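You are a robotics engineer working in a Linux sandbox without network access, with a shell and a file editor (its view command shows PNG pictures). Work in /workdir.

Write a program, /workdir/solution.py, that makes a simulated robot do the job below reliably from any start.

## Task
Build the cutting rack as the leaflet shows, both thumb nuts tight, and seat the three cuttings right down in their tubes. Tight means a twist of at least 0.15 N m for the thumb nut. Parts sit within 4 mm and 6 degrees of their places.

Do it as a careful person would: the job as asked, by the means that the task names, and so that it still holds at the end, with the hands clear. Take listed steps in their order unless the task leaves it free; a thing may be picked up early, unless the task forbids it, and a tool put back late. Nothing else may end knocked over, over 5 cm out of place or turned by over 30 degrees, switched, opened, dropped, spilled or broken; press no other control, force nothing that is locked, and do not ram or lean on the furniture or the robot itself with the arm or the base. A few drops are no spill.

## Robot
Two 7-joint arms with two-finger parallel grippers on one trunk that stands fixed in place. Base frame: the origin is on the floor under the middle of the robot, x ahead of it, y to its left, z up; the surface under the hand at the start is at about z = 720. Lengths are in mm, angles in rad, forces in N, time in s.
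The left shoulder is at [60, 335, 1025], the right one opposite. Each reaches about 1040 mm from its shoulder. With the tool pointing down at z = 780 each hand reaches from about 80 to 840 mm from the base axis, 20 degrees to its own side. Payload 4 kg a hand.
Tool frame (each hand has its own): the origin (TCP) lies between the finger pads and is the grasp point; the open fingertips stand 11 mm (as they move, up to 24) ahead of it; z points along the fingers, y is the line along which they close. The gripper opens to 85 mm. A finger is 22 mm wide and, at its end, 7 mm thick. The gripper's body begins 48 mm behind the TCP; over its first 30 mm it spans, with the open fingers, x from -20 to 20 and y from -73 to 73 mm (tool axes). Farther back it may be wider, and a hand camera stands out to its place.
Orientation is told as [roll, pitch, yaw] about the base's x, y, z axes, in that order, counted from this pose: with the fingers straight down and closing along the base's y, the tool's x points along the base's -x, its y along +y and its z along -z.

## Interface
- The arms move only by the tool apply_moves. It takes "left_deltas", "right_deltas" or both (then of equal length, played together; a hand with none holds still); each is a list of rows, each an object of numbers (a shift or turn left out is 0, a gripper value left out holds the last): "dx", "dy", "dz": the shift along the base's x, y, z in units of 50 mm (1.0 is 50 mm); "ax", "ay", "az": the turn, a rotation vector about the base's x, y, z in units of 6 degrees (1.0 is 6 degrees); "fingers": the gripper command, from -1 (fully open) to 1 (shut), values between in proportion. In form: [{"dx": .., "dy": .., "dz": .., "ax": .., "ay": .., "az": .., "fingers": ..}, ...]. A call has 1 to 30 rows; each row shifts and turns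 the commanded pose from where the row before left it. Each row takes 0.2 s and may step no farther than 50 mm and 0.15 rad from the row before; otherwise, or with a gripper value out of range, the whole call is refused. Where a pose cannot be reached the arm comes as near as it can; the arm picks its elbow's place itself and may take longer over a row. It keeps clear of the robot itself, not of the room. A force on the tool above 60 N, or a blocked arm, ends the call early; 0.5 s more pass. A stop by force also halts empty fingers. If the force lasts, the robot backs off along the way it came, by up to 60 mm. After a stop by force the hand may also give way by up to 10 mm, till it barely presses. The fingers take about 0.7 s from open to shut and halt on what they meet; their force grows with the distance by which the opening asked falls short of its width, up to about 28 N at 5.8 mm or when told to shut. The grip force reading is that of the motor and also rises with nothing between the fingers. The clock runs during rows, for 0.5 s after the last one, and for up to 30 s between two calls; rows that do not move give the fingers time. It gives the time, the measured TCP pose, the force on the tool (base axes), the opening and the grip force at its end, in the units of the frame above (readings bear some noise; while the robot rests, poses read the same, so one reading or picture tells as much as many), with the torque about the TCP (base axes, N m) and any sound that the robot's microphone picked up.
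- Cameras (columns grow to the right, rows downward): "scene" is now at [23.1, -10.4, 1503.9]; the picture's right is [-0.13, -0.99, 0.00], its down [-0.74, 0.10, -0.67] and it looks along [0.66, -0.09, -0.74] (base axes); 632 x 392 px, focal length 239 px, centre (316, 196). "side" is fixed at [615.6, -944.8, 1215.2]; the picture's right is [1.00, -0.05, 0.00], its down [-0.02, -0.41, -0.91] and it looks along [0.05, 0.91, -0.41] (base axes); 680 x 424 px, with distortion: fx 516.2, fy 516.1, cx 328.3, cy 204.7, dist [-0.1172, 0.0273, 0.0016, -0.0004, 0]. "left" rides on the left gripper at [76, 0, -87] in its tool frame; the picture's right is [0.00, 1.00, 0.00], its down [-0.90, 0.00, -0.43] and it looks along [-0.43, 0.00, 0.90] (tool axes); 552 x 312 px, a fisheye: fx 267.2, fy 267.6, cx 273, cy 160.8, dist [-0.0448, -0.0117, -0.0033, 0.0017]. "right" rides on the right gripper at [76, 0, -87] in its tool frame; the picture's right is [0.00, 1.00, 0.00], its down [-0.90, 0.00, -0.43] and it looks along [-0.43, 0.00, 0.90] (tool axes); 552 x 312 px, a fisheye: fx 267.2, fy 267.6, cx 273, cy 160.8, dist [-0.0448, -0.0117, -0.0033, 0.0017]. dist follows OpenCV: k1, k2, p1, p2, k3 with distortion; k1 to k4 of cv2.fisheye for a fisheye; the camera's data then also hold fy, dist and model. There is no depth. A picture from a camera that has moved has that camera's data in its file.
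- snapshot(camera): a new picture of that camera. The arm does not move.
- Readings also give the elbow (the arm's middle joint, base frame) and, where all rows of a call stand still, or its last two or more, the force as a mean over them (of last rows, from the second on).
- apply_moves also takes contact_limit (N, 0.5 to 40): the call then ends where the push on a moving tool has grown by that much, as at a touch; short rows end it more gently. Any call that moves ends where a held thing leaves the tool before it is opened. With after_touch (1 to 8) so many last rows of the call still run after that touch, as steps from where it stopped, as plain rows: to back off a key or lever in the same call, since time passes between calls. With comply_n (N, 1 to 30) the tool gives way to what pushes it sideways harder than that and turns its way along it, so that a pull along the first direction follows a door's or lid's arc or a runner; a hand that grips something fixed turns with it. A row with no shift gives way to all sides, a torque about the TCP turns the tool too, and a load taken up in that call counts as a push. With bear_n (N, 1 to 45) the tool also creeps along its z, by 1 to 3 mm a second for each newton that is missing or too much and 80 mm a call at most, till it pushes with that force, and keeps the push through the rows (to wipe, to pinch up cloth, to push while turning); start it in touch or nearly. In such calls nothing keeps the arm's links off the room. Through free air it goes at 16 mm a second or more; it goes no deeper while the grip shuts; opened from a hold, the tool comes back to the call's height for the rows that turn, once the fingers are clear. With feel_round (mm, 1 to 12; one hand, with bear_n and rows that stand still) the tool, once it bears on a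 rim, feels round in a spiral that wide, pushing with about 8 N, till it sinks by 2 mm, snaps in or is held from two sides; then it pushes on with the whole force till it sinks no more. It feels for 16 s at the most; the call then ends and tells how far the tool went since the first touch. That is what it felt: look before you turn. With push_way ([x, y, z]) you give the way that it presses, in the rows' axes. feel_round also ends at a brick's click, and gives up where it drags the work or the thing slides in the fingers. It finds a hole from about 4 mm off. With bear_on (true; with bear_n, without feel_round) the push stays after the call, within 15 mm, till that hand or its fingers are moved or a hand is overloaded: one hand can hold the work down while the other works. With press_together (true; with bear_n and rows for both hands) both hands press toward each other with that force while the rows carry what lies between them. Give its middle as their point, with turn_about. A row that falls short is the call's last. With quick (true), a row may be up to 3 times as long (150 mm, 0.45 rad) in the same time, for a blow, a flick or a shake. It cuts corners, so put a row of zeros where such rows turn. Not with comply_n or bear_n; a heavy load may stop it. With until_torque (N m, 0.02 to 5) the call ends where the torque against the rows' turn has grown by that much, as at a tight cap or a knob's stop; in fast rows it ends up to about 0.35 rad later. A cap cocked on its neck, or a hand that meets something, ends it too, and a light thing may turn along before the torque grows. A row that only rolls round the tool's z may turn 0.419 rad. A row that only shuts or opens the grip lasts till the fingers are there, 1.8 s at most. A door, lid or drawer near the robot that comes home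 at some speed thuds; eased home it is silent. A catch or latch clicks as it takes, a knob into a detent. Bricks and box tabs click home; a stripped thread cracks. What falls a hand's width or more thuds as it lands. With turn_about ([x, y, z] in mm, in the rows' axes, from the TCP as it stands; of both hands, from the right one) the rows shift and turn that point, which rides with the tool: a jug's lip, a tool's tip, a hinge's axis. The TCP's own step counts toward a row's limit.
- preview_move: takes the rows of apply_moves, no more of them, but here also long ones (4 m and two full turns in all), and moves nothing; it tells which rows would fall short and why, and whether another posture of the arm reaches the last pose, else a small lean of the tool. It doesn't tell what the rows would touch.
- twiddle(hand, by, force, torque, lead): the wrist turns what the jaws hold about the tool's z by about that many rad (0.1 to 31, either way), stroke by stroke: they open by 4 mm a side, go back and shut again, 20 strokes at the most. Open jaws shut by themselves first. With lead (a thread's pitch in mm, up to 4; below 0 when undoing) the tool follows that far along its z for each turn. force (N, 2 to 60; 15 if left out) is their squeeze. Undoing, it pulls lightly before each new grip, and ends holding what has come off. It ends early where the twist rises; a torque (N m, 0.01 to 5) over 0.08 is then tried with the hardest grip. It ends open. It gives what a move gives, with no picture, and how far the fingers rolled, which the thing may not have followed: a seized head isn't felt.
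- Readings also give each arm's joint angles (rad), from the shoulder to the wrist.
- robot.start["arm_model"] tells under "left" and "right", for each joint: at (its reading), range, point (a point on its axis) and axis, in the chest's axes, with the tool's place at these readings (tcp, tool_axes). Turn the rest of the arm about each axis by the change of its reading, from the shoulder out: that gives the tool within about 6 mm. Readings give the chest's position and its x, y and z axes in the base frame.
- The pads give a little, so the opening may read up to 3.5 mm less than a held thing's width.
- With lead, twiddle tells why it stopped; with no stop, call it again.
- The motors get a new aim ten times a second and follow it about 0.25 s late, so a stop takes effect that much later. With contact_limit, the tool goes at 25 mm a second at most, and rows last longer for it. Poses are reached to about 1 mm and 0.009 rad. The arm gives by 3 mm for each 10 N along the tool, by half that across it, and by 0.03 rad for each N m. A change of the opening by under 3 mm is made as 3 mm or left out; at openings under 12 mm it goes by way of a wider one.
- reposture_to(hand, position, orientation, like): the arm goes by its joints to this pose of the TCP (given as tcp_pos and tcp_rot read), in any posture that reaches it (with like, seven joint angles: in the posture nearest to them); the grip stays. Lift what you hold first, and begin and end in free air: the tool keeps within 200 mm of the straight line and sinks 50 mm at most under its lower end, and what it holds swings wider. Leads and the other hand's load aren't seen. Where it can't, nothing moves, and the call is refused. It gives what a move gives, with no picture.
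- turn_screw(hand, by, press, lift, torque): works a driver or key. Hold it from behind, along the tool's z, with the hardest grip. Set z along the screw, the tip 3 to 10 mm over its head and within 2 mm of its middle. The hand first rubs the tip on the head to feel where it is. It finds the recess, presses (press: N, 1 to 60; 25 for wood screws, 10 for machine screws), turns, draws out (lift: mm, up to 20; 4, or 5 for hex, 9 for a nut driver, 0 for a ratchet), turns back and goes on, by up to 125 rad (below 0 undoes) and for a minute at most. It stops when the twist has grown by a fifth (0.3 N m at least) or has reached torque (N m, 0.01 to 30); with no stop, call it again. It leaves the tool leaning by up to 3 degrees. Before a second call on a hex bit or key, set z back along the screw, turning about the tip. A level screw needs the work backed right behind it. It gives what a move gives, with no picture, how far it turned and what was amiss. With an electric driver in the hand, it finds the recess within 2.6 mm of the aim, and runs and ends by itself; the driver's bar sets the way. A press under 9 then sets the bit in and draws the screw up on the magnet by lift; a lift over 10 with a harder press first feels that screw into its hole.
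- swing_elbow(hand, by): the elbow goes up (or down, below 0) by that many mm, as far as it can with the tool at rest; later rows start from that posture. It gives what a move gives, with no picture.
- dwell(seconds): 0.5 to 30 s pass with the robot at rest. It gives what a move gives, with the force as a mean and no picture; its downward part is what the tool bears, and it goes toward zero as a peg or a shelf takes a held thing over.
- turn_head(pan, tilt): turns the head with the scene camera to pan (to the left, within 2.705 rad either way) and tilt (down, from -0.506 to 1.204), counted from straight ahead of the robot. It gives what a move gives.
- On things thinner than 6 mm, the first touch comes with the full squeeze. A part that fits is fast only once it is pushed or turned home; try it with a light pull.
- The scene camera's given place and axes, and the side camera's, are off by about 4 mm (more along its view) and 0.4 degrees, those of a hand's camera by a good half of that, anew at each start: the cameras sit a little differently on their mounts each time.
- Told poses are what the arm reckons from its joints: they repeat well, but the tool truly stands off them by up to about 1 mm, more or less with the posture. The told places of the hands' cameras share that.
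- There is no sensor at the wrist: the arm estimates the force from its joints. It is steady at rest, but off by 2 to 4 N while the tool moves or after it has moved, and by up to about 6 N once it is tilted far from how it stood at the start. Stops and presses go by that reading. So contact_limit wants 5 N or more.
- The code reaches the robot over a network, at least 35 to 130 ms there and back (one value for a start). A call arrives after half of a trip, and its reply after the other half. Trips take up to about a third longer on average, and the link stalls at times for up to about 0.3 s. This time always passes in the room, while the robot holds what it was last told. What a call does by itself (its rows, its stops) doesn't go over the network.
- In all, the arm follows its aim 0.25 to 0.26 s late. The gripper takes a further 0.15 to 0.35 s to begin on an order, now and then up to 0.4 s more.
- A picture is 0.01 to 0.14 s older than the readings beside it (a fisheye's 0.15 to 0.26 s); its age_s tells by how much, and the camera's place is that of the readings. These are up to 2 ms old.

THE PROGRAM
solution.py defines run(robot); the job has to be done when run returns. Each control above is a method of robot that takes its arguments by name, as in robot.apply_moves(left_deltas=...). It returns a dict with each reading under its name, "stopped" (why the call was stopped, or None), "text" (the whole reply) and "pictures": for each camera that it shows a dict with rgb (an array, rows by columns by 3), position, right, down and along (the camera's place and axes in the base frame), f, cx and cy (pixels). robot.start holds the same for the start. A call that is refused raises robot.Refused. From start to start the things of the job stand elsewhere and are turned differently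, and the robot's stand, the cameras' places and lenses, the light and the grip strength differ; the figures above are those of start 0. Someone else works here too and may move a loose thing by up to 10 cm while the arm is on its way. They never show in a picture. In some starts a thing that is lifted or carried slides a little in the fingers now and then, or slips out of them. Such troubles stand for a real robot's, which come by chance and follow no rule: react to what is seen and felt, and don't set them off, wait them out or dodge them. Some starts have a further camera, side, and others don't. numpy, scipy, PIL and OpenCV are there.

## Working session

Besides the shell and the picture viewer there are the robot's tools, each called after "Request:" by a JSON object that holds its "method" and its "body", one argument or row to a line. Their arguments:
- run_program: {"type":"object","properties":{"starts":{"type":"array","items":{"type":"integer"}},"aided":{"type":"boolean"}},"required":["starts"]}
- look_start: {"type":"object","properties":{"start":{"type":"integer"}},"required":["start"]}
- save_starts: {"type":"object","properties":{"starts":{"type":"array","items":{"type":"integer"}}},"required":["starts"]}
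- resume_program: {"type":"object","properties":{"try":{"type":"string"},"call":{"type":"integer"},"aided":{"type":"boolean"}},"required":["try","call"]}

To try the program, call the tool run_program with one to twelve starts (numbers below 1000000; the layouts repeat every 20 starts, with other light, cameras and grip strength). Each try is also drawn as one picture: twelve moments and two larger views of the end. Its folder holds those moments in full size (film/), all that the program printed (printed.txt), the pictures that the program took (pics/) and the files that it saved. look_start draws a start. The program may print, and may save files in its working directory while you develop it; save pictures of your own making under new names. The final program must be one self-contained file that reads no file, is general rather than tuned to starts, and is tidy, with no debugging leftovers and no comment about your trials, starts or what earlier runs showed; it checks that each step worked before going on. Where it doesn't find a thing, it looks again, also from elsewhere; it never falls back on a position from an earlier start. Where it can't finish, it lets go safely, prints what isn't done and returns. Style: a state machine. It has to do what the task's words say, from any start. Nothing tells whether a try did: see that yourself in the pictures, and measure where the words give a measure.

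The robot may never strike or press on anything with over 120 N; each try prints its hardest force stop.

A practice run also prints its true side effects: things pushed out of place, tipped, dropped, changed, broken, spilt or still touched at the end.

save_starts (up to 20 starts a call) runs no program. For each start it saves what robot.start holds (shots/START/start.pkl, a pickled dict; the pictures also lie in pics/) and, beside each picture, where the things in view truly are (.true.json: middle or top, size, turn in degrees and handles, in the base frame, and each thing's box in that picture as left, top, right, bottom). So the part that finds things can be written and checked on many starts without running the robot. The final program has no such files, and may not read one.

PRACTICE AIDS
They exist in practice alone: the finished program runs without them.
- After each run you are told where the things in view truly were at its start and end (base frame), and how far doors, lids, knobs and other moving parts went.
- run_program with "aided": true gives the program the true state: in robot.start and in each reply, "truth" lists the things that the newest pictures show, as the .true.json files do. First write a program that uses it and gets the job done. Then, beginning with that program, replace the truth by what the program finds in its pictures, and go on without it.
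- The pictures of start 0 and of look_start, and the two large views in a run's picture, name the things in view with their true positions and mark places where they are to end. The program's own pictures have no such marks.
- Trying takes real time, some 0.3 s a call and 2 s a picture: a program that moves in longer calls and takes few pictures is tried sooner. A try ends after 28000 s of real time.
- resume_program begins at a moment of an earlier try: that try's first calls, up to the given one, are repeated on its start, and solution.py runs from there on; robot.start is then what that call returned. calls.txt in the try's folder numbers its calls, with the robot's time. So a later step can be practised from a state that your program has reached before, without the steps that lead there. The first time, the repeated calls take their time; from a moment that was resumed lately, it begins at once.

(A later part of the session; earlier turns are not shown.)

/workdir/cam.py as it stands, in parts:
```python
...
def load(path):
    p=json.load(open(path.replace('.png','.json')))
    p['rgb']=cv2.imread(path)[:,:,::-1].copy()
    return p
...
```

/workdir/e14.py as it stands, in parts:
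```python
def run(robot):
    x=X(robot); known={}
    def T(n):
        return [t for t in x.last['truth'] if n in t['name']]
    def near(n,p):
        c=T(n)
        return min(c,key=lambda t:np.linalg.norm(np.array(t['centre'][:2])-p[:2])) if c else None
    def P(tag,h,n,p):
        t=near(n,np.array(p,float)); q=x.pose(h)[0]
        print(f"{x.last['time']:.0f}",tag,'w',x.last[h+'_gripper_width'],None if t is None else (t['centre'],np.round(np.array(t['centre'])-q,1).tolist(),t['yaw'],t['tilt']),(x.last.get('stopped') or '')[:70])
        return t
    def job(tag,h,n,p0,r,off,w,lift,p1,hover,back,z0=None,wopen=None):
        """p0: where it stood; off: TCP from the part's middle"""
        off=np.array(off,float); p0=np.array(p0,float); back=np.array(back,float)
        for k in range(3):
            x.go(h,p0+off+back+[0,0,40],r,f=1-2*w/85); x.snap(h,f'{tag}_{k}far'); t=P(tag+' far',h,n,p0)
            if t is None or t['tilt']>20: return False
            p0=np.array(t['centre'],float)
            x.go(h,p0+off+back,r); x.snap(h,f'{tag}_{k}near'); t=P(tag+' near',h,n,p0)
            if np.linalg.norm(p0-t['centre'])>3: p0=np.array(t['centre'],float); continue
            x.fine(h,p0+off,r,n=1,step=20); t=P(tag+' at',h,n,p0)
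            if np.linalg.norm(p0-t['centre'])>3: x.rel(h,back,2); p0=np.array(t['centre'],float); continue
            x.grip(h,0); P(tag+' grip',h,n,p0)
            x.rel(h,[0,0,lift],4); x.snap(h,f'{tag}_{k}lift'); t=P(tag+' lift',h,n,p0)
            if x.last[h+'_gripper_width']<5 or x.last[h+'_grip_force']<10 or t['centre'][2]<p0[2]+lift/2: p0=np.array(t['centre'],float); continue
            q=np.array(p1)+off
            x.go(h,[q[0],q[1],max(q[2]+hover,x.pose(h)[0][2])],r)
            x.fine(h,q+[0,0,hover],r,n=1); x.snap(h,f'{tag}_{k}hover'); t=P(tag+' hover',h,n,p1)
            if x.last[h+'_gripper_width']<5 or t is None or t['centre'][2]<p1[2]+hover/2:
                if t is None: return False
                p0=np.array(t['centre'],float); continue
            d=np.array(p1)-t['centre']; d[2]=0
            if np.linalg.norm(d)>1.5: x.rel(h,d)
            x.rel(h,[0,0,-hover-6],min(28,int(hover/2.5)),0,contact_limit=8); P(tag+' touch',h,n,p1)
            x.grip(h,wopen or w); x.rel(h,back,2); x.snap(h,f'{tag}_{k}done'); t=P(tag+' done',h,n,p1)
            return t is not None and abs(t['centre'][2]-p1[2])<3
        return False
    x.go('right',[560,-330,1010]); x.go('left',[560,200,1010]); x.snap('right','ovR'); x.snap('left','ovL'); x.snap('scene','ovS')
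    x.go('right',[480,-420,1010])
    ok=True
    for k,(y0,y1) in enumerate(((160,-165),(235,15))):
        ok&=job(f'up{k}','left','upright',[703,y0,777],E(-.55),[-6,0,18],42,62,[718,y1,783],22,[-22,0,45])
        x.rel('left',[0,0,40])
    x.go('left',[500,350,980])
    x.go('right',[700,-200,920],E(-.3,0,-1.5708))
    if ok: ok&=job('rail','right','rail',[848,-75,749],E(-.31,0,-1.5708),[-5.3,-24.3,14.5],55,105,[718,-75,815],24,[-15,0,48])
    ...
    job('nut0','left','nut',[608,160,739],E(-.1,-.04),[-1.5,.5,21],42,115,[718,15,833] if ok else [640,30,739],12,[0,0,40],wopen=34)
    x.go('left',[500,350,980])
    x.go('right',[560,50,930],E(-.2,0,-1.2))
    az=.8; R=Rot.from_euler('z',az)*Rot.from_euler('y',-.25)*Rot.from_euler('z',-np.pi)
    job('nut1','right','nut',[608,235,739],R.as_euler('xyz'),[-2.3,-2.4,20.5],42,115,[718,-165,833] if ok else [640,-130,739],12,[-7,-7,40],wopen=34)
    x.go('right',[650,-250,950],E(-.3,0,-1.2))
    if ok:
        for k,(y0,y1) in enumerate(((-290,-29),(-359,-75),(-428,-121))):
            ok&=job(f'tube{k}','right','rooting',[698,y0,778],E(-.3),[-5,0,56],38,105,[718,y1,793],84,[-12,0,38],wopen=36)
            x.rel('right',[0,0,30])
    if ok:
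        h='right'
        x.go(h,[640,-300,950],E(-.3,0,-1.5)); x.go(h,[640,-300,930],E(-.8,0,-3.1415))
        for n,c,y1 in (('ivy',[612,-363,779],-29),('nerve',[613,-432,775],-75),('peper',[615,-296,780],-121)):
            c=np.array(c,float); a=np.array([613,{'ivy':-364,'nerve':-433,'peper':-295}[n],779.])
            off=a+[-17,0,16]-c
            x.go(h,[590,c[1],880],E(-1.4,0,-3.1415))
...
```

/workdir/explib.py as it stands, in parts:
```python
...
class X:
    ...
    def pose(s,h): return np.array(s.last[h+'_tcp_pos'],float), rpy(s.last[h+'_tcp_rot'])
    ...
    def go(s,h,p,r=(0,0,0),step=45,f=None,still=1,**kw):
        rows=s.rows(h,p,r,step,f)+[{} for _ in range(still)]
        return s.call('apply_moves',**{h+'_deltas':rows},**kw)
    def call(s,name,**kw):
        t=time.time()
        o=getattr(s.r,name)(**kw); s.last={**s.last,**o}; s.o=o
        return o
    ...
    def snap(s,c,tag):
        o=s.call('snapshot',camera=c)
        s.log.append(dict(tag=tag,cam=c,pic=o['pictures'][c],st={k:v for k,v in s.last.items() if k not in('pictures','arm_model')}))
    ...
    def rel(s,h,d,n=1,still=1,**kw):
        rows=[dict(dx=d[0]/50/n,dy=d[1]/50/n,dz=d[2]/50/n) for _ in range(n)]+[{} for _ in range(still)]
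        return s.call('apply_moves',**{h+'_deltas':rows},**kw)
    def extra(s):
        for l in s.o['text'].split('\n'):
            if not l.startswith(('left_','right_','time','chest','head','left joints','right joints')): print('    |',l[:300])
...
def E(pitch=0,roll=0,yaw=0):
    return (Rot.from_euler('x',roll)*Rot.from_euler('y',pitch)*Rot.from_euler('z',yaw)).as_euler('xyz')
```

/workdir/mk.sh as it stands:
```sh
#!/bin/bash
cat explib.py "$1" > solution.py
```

```bash
cd /workdir; echo "--- 1"; grep -E "^[0-9]+ (nut|rail|up)" runs/016_start1/printed.txt | grep -vE " (far|at) " | cut -c1-110; echo "--- 2"; grep -E "^[0-9]+ (nut1|tube1)" runs/016_start2/printed.txt | cut -c1-110; echo "--- 3"; grep -E "^[0-9]+ (nut|tube[01]|up|rail)" runs/016_start3/printed.txt | grep -vE " (far) "| cut -c1-110; echo "--- 4";  grep -E "^[0-9]+ (rail)" runs/016_start4/printed.txt | head -4| cut -c1-210; python3 -c "
import pickle
for s in range(20):
    st=pickle.load(open(f'shots/{s}/start.pkl','rb')); print(s,st['left_tcp_pos'],st['left_joint angles'],st['right_tcp_pos'],st['right_tcp_rot'],st['right_joint angles'])
"
```

```text
--- 1
7 up0 near w 42.4 ([703.0, 160.0, 777.0], [28.1, 0.7, -62.7], -90.0, 0) 
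10 up0 grip w 14.0 ([703.0, 160.0, 778.0], [5.5, 0.0, -16.8], -90.0, 0) 
12 up0 lift w 14.0 ([702.0, 160.0, 840.0], [5.4, -0.5, -17.4], -90.0, 0) 
17 up0 hover w 14.0 ([718.0, -166.0, 806.0], [5.3, -1.2, -16.5], -90.0, 1) 
20 up0 touch w 14.0 ([718.0, -166.0, 783.0], [5.6, -0.5, -17.7], -90.0, 1) 
23 up0 done w 41.6 ([718.0, -166.0, 783.0], [27.7, -1.0, -55.9], -90.0, 0) 
28 up1 near w 41.6 ([703.0, 235.0, 777.0], [28.1, 0.0, -62.7], -90.0, 0) 
31 up1 grip w 14.0 ([703.0, 235.0, 778.0], [5.7, -0.3, -17.3], -90.0, 0) 
33 up1 lift w 14.0 ([703.0, 235.0, 839.0], [5.6, -0.5, -18.2], -90.0, 0) 
37 up1 hover w 14.0 ([717.0, 14.0, 805.0], [5.5, -0.8, -18.0], -90.0, 0) 
39 up1 touch w 14.0 ([718.0, 14.0, 784.0], [5.9, -0.5, -17.5], -90.0, 0) stopped in row 8 (left hand): the for
42 up1 done w 41.6 ([718.0, 14.0, 783.0], [28.5, -0.9, -63.2], -90.0, 0) 
52 rail near w 55.2 ([848.0, -75.0, 749.0], [21.4, 24.4, -62.4], -90.0, 0) 
54 rail grip w 42.8 ([848.0, -75.0, 749.0], [4.9, 24.7, -14.6], -90.0, 0) 
56 rail lift w 42.8 ([846.0, -75.0, 845.0], [4.3, 24.6, -14.6], -90.0, 0) 
60 rail hover w 42.8 ([717.0, -75.0, 839.0], [4.2, 24.3, -15.0], -90.0, 0) 
63 rail touch w 42.8 ([718.0, -75.0, 815.0], [4.9, 24.3, -14.8], -90.0, 0) stopped in row 9 (right hand): the 
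66 rail done w 55.5 ([718.0, -75.0, 815.0], [20.0, 24.5, -62.4], -90.0, 0) 
72 nut0 near w 41.6 ([608.0, 160.0, 739.0], [1.9, -0.4, -61.3], -90.0, 0) 
76 nut0 grip w 24.0 ([608.0, 159.0, 740.0], [1.9, -1.5, -19.8], -90.0, 1) 
78 nut0 lift w 24.0 ([608.0, 160.0, 854.0], [1.9, -0.7, -20.8], -90.0, 1) 
80 nut0 hover w 24.0 ([719.0, 14.0, 846.0], [2.3, -1.3, -20.1], -90.0, 1) 
82 nut0 touch w 24.0 ([719.0, 13.0, 836.0], [2.0, -1.8, -20.1], -90.0, 1) stopped in row 4 (left hand): the fo
84 nut0 done w 34.0 ([718.0, 14.0, 833.0], [1.7, -1.4, -63.4], -92.0, 0) 
94 nut1 near w 42.4 ([608.0, 235.0, 739.0], [9.1, 9.2, -60.4], -90.0, 0) 
98 nut1 grip w 23.2 ([608.0, 235.0, 740.0], [2.8, 2.8, -19.2], -90.0, 0) 
99 nut1 lift w 23.2 ([608.0, 235.0, 855.0], [2.9, 2.0, -19.1], -90.0, 0) 
104 nut1 hover w 23.2 ([719.0, -165.0, 846.0], [2.8, 2.3, -19.3], -90.0, 0) 
106 nut1 touch w 23.2 ([719.0, -164.0, 836.0], [2.3, 3.2, -20.1], -90.0, 0) stopped in row 4 (right hand): the
108 nut1 done w 34.4 ([723.0, -160.0, 831.0], [14.3, 13.8, -64.9], -71.0, 61) 
--- 2
99 nut1 far w 42.4 ([608.0, 235.0, 739.0], [9.1, 9.1, -100.8], -90.0, 0) 
101 nut1 near w 42.4 ([608.0, 235.0, 739.0], [9.3, 8.7, -60.8], -90.0, 0) 
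103 nut1 at w 42.4 ([608.0, 235.0, 739.0], [2.6, 1.7, -20.1], -90.0, 0) 
104 nut1 grip w 23.2 ([609.0, 235.0, 741.0], [3.5, 2.3, -18.1], -90.0, 0) 
106 nut1 lift w 23.2 ([608.0, 236.0, 855.0], [3.0, 3.1, -18.7], -90.0, 0) 
111 nut1 hover w 23.2 ([719.0, -164.0, 847.0], [3.2, 2.9, -18.1], -90.0, 0) 
113 nut1 touch w 23.2 ([719.0, -165.0, 836.0], [2.4, 2.0, -19.1], -90.0, 0) stopped in row 4 (right hand): the
115 nut1 done w 34.4 ([810.0, -141.0, 739.0], [101.2, 33.5, -156.0], 17.0, 180) 
144 tube1 far w 38.8 ([698.0, -359.0, 778.0], [16.8, -0.5, -134.4], -90.0, 0) 
146 tube1 near w 38.8 ([698.0, -359.0, 778.0], [16.8, 1.3, -94.4], -90.0, 0) 
148 tube1 at w 38.8 ([698.0, -359.0, 778.0], [4.4, 0.1, -55.6], -90.0, 0) 
149 tube1 grip w 24.0 ([698.0, -359.0, 778.0], [4.5, 0.0, -55.6], -90.0, 0) 
151 tube1 lift w 24.0 ([698.0, -360.0, 883.0], [4.4, -0.6, -56.2], -90.0, 0) 
155 tube1 hover w 23.6 ([717.0, -75.0, 877.0], [3.7, 0.0, -56.0], -97.0, 0) 
162 tube1 touch w 23.6 ([717.0, -76.0, 793.0], [3.5, -0.6, -55.7], -97.0, 0) stopped in row 28 (right hand): t
164 tube1 done w 36.8 ([717.0, -76.0, 793.0], [16.5, -0.4, -93.6], -97.0, 0) 
--- 3
7 up0 near w 42.5 ([703.0, 160.0, 777.0], [28.0, 0.0, -63.3], -90.0, 0) 
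9 up0 at w 42.5 ([703.0, 160.0, 777.0], [6.3, -0.2, -18.2], -90.0, 0) 
11 up0 grip w 14.0 ([703.0, 160.0, 778.0], [6.3, -0.2, -17.0], -91.0, 0) 
12 up0 lift w 14.0 ([704.0, 160.0, 839.0], [6.5, -0.3, -18.0], -91.0, 0) 
17 up0 hover w 14.0 ([718.0, -166.0, 806.0], [6.5, -0.2, -17.5], -90.0, 0) 
19 up0 touch w 14.0 ([718.0, -166.0, 784.0], [6.2, -0.4, -17.3], -90.0, 0) stopped in row 8 (left hand): the f
22 up0 done w 41.5 ([718.0, -165.0, 783.0], [28.4, -0.3, -62.5], -90.0, 0) 
28 up1 near w 41.5 ([703.0, 235.0, 777.0], [28.0, 0.0, -63.7], -90.0, 0) 
30 up1 at w 41.5 ([703.0, 235.0, 777.0], [5.8, -0.2, -18.6], -90.0, 0) 
32 up1 grip w 14.0 ([703.0, 235.0, 778.0], [5.8, -0.2, -17.7], -90.0, 0) 
34 up1 lift w 14.0 ([703.0, 235.0, 840.0], [5.5, -1.0, -18.2], -90.0, 0) 
37 up1 hover w 14.0 ([718.0, 14.0, 805.0], [6.4, -0.5, -18.6], -90.0, 0) 
40 up1 touch w 14.0 ([718.0, 15.0, 784.0], [5.7, 0.2, -17.4], -90.0, 0) stopped in row 8 (left hand): the forc
42 up1 done w 41.5 ([718.0, 15.0, 783.0], [27.8, 0.3, -64.0], -90.0, 0) 
54 rail near w 55.2 ([848.0, -75.0, 749.0], [20.5, 24.2, -60.6], -90.0, 0) 
58 rail at w 55.2 ([848.0, -75.0, 749.0], [4.7, 24.0, -16.1], -90.0, 0) 
59 rail grip w 42.8 ([849.0, -75.0, 749.0], [5.6, 23.8, -16.1], -90.0, 0) 
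64 rail lift w 42.8 ([846.0, -76.0, 854.0], [4.9, 23.4, -16.0], -90.0, 0) 
67 rail hover w 42.8 ([718.0, -75.0, 837.0], [5.0, 24.2, -16.3], -90.0, 0) 
70 rail touch w 42.8 ([718.0, -75.0, 815.0], [4.9, 24.0, -16.0], -90.0, 0) stopped in row 9 (right hand): the 
72 rail done w 55.5 ([718.0, -75.0, 815.0], [19.9, 24.5, -64.4], -90.0, 0) 
79 nut0 near w 41.5 ([608.0, 160.0, 739.0], [1.8, -1.0, -61.2], -90.0, 0) 
81 nut0 at w 41.5 ([608.0, 160.0, 739.0], [1.9, -0.6, -21.8], -90.0, 0) 
82 nut0 grip w 24.0 ([608.0, 160.0, 740.0], [1.9, -0.6, -20.8], -90.0, 1) 
84 nut0 lift w 0.0 ([608.0, 156.0, 743.0], [2.0, -4.8, -132.3], -73.0, 47) 
93 nut1 near w 41.5 ([608.0, 235.0, 739.0], [9.3, 9.2, -61.2], -90.0, 0) 
96 nut1 at w 41.5 ([608.0, 235.0, 739.0], [2.2, 2.5, -20.5], -90.0, 0) 
97 nut1 grip w 23.2 ([608.0, 235.0, 740.0], [1.6, 2.2, -20.1], -90.0, 0) 
98 nut1 lift w 23.2 ([608.0, 235.0, 854.0], [2.1, 2.1, -21.0], -90.0, 0) 
103 nut1 hover w 23.2 ([717.0, -166.0, 845.0], [1.7, 1.4, -20.5], -89.0, 0) 
104 nut1 touch w 23.2 ([718.0, -165.0, 833.0], [1.6, 2.0, -21.2], -89.0, 0) 
107 nut1 done w 34.5 ([718.0, -166.0, 833.0], [9.6, 9.2, -54.7], -89.0, 0) 
113 tube0 near w 38.5 ([698.0, -290.0, 778.0], [16.9, 0.0, -93.8], -90.0, 0) 
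116 tube0 at w 38.5 ([698.0, -290.0, 778.0], [4.9, 0.2, -55.7], -90.0, 0) 
117 tube0 grip w 24.0 ([698.0, -290.0, 778.0], [4.9, 0.1, -56.2], -90.0, 0) 
118 tube0 lift w 23.5 ([698.0, -290.0, 883.0], [4.7, -0.1, -56.1], -83.0, 1) 
122 tube0 hover w 23.2 ([715.0, -30.0, 877.0], [2.8, -0.7, -55.7], -77.0, 2) 
130 tube0 touch w 23.2 ([718.0, -28.0, 793.0], [2.4, 0.0, -56.3], -76.0, 1) stopped in row 28 (right hand): th
132 tube0 done w 36.5 ([718.0, -28.0, 793.0], [14.7, -0.3, -93.7], -76.0, 0) 
138 tube1 near w 39.2 ([698.0, -359.0, 778.0], [15.9, 0.0, -95.2], -90.0, 0) 
142 tube1 at w 39.2 ([698.0, -359.0, 778.0], [4.7, 0.0, -55.3], -90.0, 0) 
143 tube1 grip w 24.0 ([698.0, -359.0, 778.0], [4.8, -0.1, -55.3], -90.0, 0) 
145 tube1 lift w 24.0 ([697.0, -360.0, 884.0], [4.3, -0.5, -55.2], -90.0, 0) 
149 tube1 hover w 24.5 ([711.0, -77.0, 879.0], [-2.4, -2.0, -54.2], -86.0, 11) 
152 tube1 touch w 24.0 ([718.0, -75.0, 865.0], [-3.2, -1.7, -54.1], -85.0, 13) stopped in row 8 (right hand): 
155 tube1 done w 36.0 ([718.0, -28.0, 793.0], [9.3, 45.0, -164.4], -76.0, 0) 
--- 4
49 rail far w 55.2 ([848.0, -75.0, 749.0], [251.8, 228.1, -212.8], -90.0, 0) 
50 rail near w 55.2 ([848.0, -75.0, 749.0], [251.6, 227.9, -211.9], -90.0, 0) 
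52 rail at w 55.2 ([848.0, -75.0, 749.0], [251.6, 226.7, -209.5], -90.0, 0) 
53 rail grip w 0.0 ([848.0, -75.0, 749.0], [251.8, 226.3, -210.5], -90.0, 0) 
0 [435.7, 148.6, 1053.4] [-0.014, 0.33, -0.644, 1.508, 0.202, 1.372, 2.496] [534.8, -327.8, 981.7] [0.0, -0.002, -0.001] [-0.606, 0.686, -1.093, 1.47, 0.613, 1.358, 2.618]
1 [516.5, 170.4, 1026.3] [-0.087, 0.529, -0.712, 1.346, 0.34, 1.389, 2.525] [463.1, -284.6, 1021.8] [0.0, 0.0, -0.002] [-0.73, 0.682, -1.478, 1.609, 0.682, 1.482, 2.347]
2 [453.8, 72.7, 1025.8] [0.29, 0.443, -0.447, 1.401, 0.192, 1.34, 2.4] [449.7, -304.9, 1040.8] [0.002, 0.0, -0.002] [-0.822, 0.661, -1.546, 1.609, 0.661, 1.525, 2.388]
3 [532.4, 111.1, 1015.4] [0.127, 0.593, -0.562, 1.229, 0.307, 1.401, 2.48] [455.5, -296.8, 1023.7] [0.002, 0.0, -0.002] [-0.782, 0.689, -1.522, 1.632, 0.691, 1.492, 2.351]
4 [437.4, 142.2, 1066.7] [-0.091, 0.368, -0.799, 1.454, 0.264, 1.429, 2.431] [568.1, -354.8, 979.7] [0.0, 0.0, 0.0] [0.469, 0.642, 0.927, 1.393, -0.511, 1.358, -2.674]
5 [433.6, 153.0, 1076.6] [-0.017, 0.305, -0.632, 1.457, 0.18, 1.436, 2.525] [472.1, -345.9, 1009.0] [0.004, -0.001, -0.004] [0.735, 0.428, 1.127, 1.672, -0.403, 1.299, -2.676]
6 [536.2, 86.9, 1012.4] [0.202, 0.621, -0.513, 1.176, 0.293, 1.415, 2.463] [468.2, -275.4, 1058.5] [0.0, 0.0, -0.002] [-0.679, 0.597, -1.396, 1.499, 0.586, 1.532, 2.435]
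7 [434.1, 150.3, 1060.5] [-0.103, 0.347, -0.773, 1.494, 0.244, 1.398, 2.459] [346.5, -706.1, 1002.3] [0.0, 0.0, 0.0] [-0.963, 0.428, -0.063, 1.456, 0.028, 1.258, -2.243]
8 [528.3, 129.2, 1002.5] [0.054, 0.588, -0.623, 1.302, 0.339, 1.356, 2.475] [346.5, -706.0, 994.0] [0.0, 0.0, 0.0] [-0.963, 0.433, -0.061, 1.473, 0.028, 1.236, -2.243]
9 [513.4, 178.6, 1012.1] [-0.051, 0.499, -0.6, 1.401, 0.283, 1.326, 2.58] [562.6, -310.7, 979.1] [0.0, 0.0, 0.0] [-0.553, 0.81, -1.208, 1.367, 0.75, 1.459, 2.524]
10 [435.4, 149.1, 1056.0] [-0.012, 0.325, -0.635, 1.503, 0.195, 1.377, 2.505] [568.6, -405.8, 1006.0] [0.0, -0.002, -0.002] [0.438, 0.709, 1.152, 1.319, -0.639, 1.503, -2.491]
11 [525.6, 136.8, 989.7] [0.089, 0.562, -0.515, 1.354, 0.276, 1.297, 2.531] [535.2, -294.8, 980.1] [0.0, 0.0, 0.0] [-0.546, 0.71, -1.133, 1.466, 0.646, 1.374, 2.525]
12 [530.5, 119.1, 981.3] [0.106, 0.604, -0.555, 1.325, 0.316, 1.3, 2.477] [498.9, -331.4, 1013.0] [0.0, -0.002, 0.0] [-0.686, 0.574, -1.124, 1.525, 0.524, 1.372, 2.662]
13 [448.8, 100.0, 1078.5] [0.26, 0.368, -0.412, 1.332, 0.145, 1.471, 2.482] [528.9, -337.4, 1009.8] [0.0, -0.001, -0.002] [-0.663, 0.684, -1.19, 1.429, 0.634, 1.445, 2.618]
14 [433.8, 152.7, 1065.2] [-0.019, 0.312, -0.634, 1.487, 0.187, 1.401, 2.519] [553.1, -294.9, 982.0] [0.0, 0.0, 0.0] [-0.497, 0.721, -1.068, 1.395, 0.628, 1.388, 2.567]
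15 [448.6, 100.6, 1081.0] [0.258, 0.365, -0.412, 1.328, 0.143, 1.475, 2.485] [503.0, -346.5, 997.3] [-0.002, -0.002, 0.0] [0.665, 0.517, 1.098, 1.599, -0.471, 1.316, -2.642]
16 [450.6, 93.4, 1050.4] [0.274, 0.391, -0.405, 1.391, 0.154, 1.391, 2.463] [467.1, -279.1, 1038.4] [0.002, 0.0, -0.003] [-0.702, 0.644, -1.438, 1.555, 0.639, 1.503, 2.384]
17 [449.6, 97.6, 1057.9] [0.302, 0.374, -0.347, 1.382, 0.126, 1.408, 2.492] [346.6, -706.0, 995.9] [0.0, 0.0, 0.0] [-0.997, 0.435, -0.113, 1.468, 0.051, 1.241, -2.264]
18 [534.6, 99.8, 992.8] [0.161, 0.618, -0.532, 1.255, 0.305, 1.347, 2.463] [481.6, -252.8, 1070.6] [0.0, -0.002, -0.001] [-0.557, 0.559, -1.267, 1.415, 0.531, 1.545, 2.466]
19 [451.0, 90.9, 1033.2] [0.241, 0.412, -0.461, 1.426, 0.183, 1.346, 2.431] [559.4, -418.4, 1011.6] [0.0, -0.002, 0.0] [0.428, 0.691, 1.162, 1.335, -0.627, 1.504, -2.463]
```

```bash
cd /workdir; python3 - <<'EOF'
s=open('e14.py').read()
s=s.replace("def run(robot):\n    x=X(robot); known={}","def run(robot):\n    global print\n    F=open('log.txt','w'); bp=print\n    def print(*a): bp(*a,file=F,flush=True)\n    x=X(robot); known={}")
s=s.replace("    x.go('right',[560,-330,1010]);","    x.call('reposture_to',hand='right',position=[520,-340,1010],orientation=[0,0,0],like=[-.65,.66,-1.15,1.47,.6,1.4,2.6]); print(x.last['time'],x.last['right_joint angles'],x.last['right_elbow'])\n    x.go('right',[560,-330,1010]);")
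s=s.replace("""            if np.linalg.norm(d)>1.5: x.rel(h,d)
            x.rel(h,[0,0,-hover-6],min(28,int(hover/2.5)),0,contact_limit=8); P(tag+' touch',h,n,p1)
""","""            if 'nut' in n:
                u=near('upright',np.array(p1,float)); d[:2]=np.array(u['centre'][:2])-t['centre'][:2]
            if t['tilt']>3 and 'rooting' in n:
                a=np.arcsin(np.clip((np.array(t['centre'])-x.pose(h)[0]+off)[0]/46,-1,1)); x.go(h,x.pose(h)[0],E(-.3+a)); x.snap(h,f'{tag}_{k}straight'); t=P(tag+' straight',h,n,p1); d=np.array(p1)-t['centre']; d[2]=0
            if np.linalg.norm(d)>.9: x.rel(h,d)
            x.rel(h,[0,0,-hover-6],min(28,int(hover/2.5)),0,contact_limit=6); t=P(tag+' touch',h,n,p1)
            if t['centre'][2]>p1[2]+1.5 and n in('nut','upright'):
                x.call('apply_moves',**{h+'_deltas':[{},{}]},bear_n=8,feel_round=3,push_way=[0,0,-1]); P(tag+' feel',h,n,p1); x.extra()
""")
s=s.replace("if t is None or t['tilt']>20: return False","if t is None or t['tilt']>20: x.go(h,p0+[-30,0,150],r); x.snap(h,f'{tag}_{k}lost'); P(tag+' lost',h,n,p0); return False")
s=s.replace("ok&=job(f'tube","job(f'tube")
open('e15.py','w').write(s)
EOF
./mk.sh e15.py
```

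```text
(no output)
```

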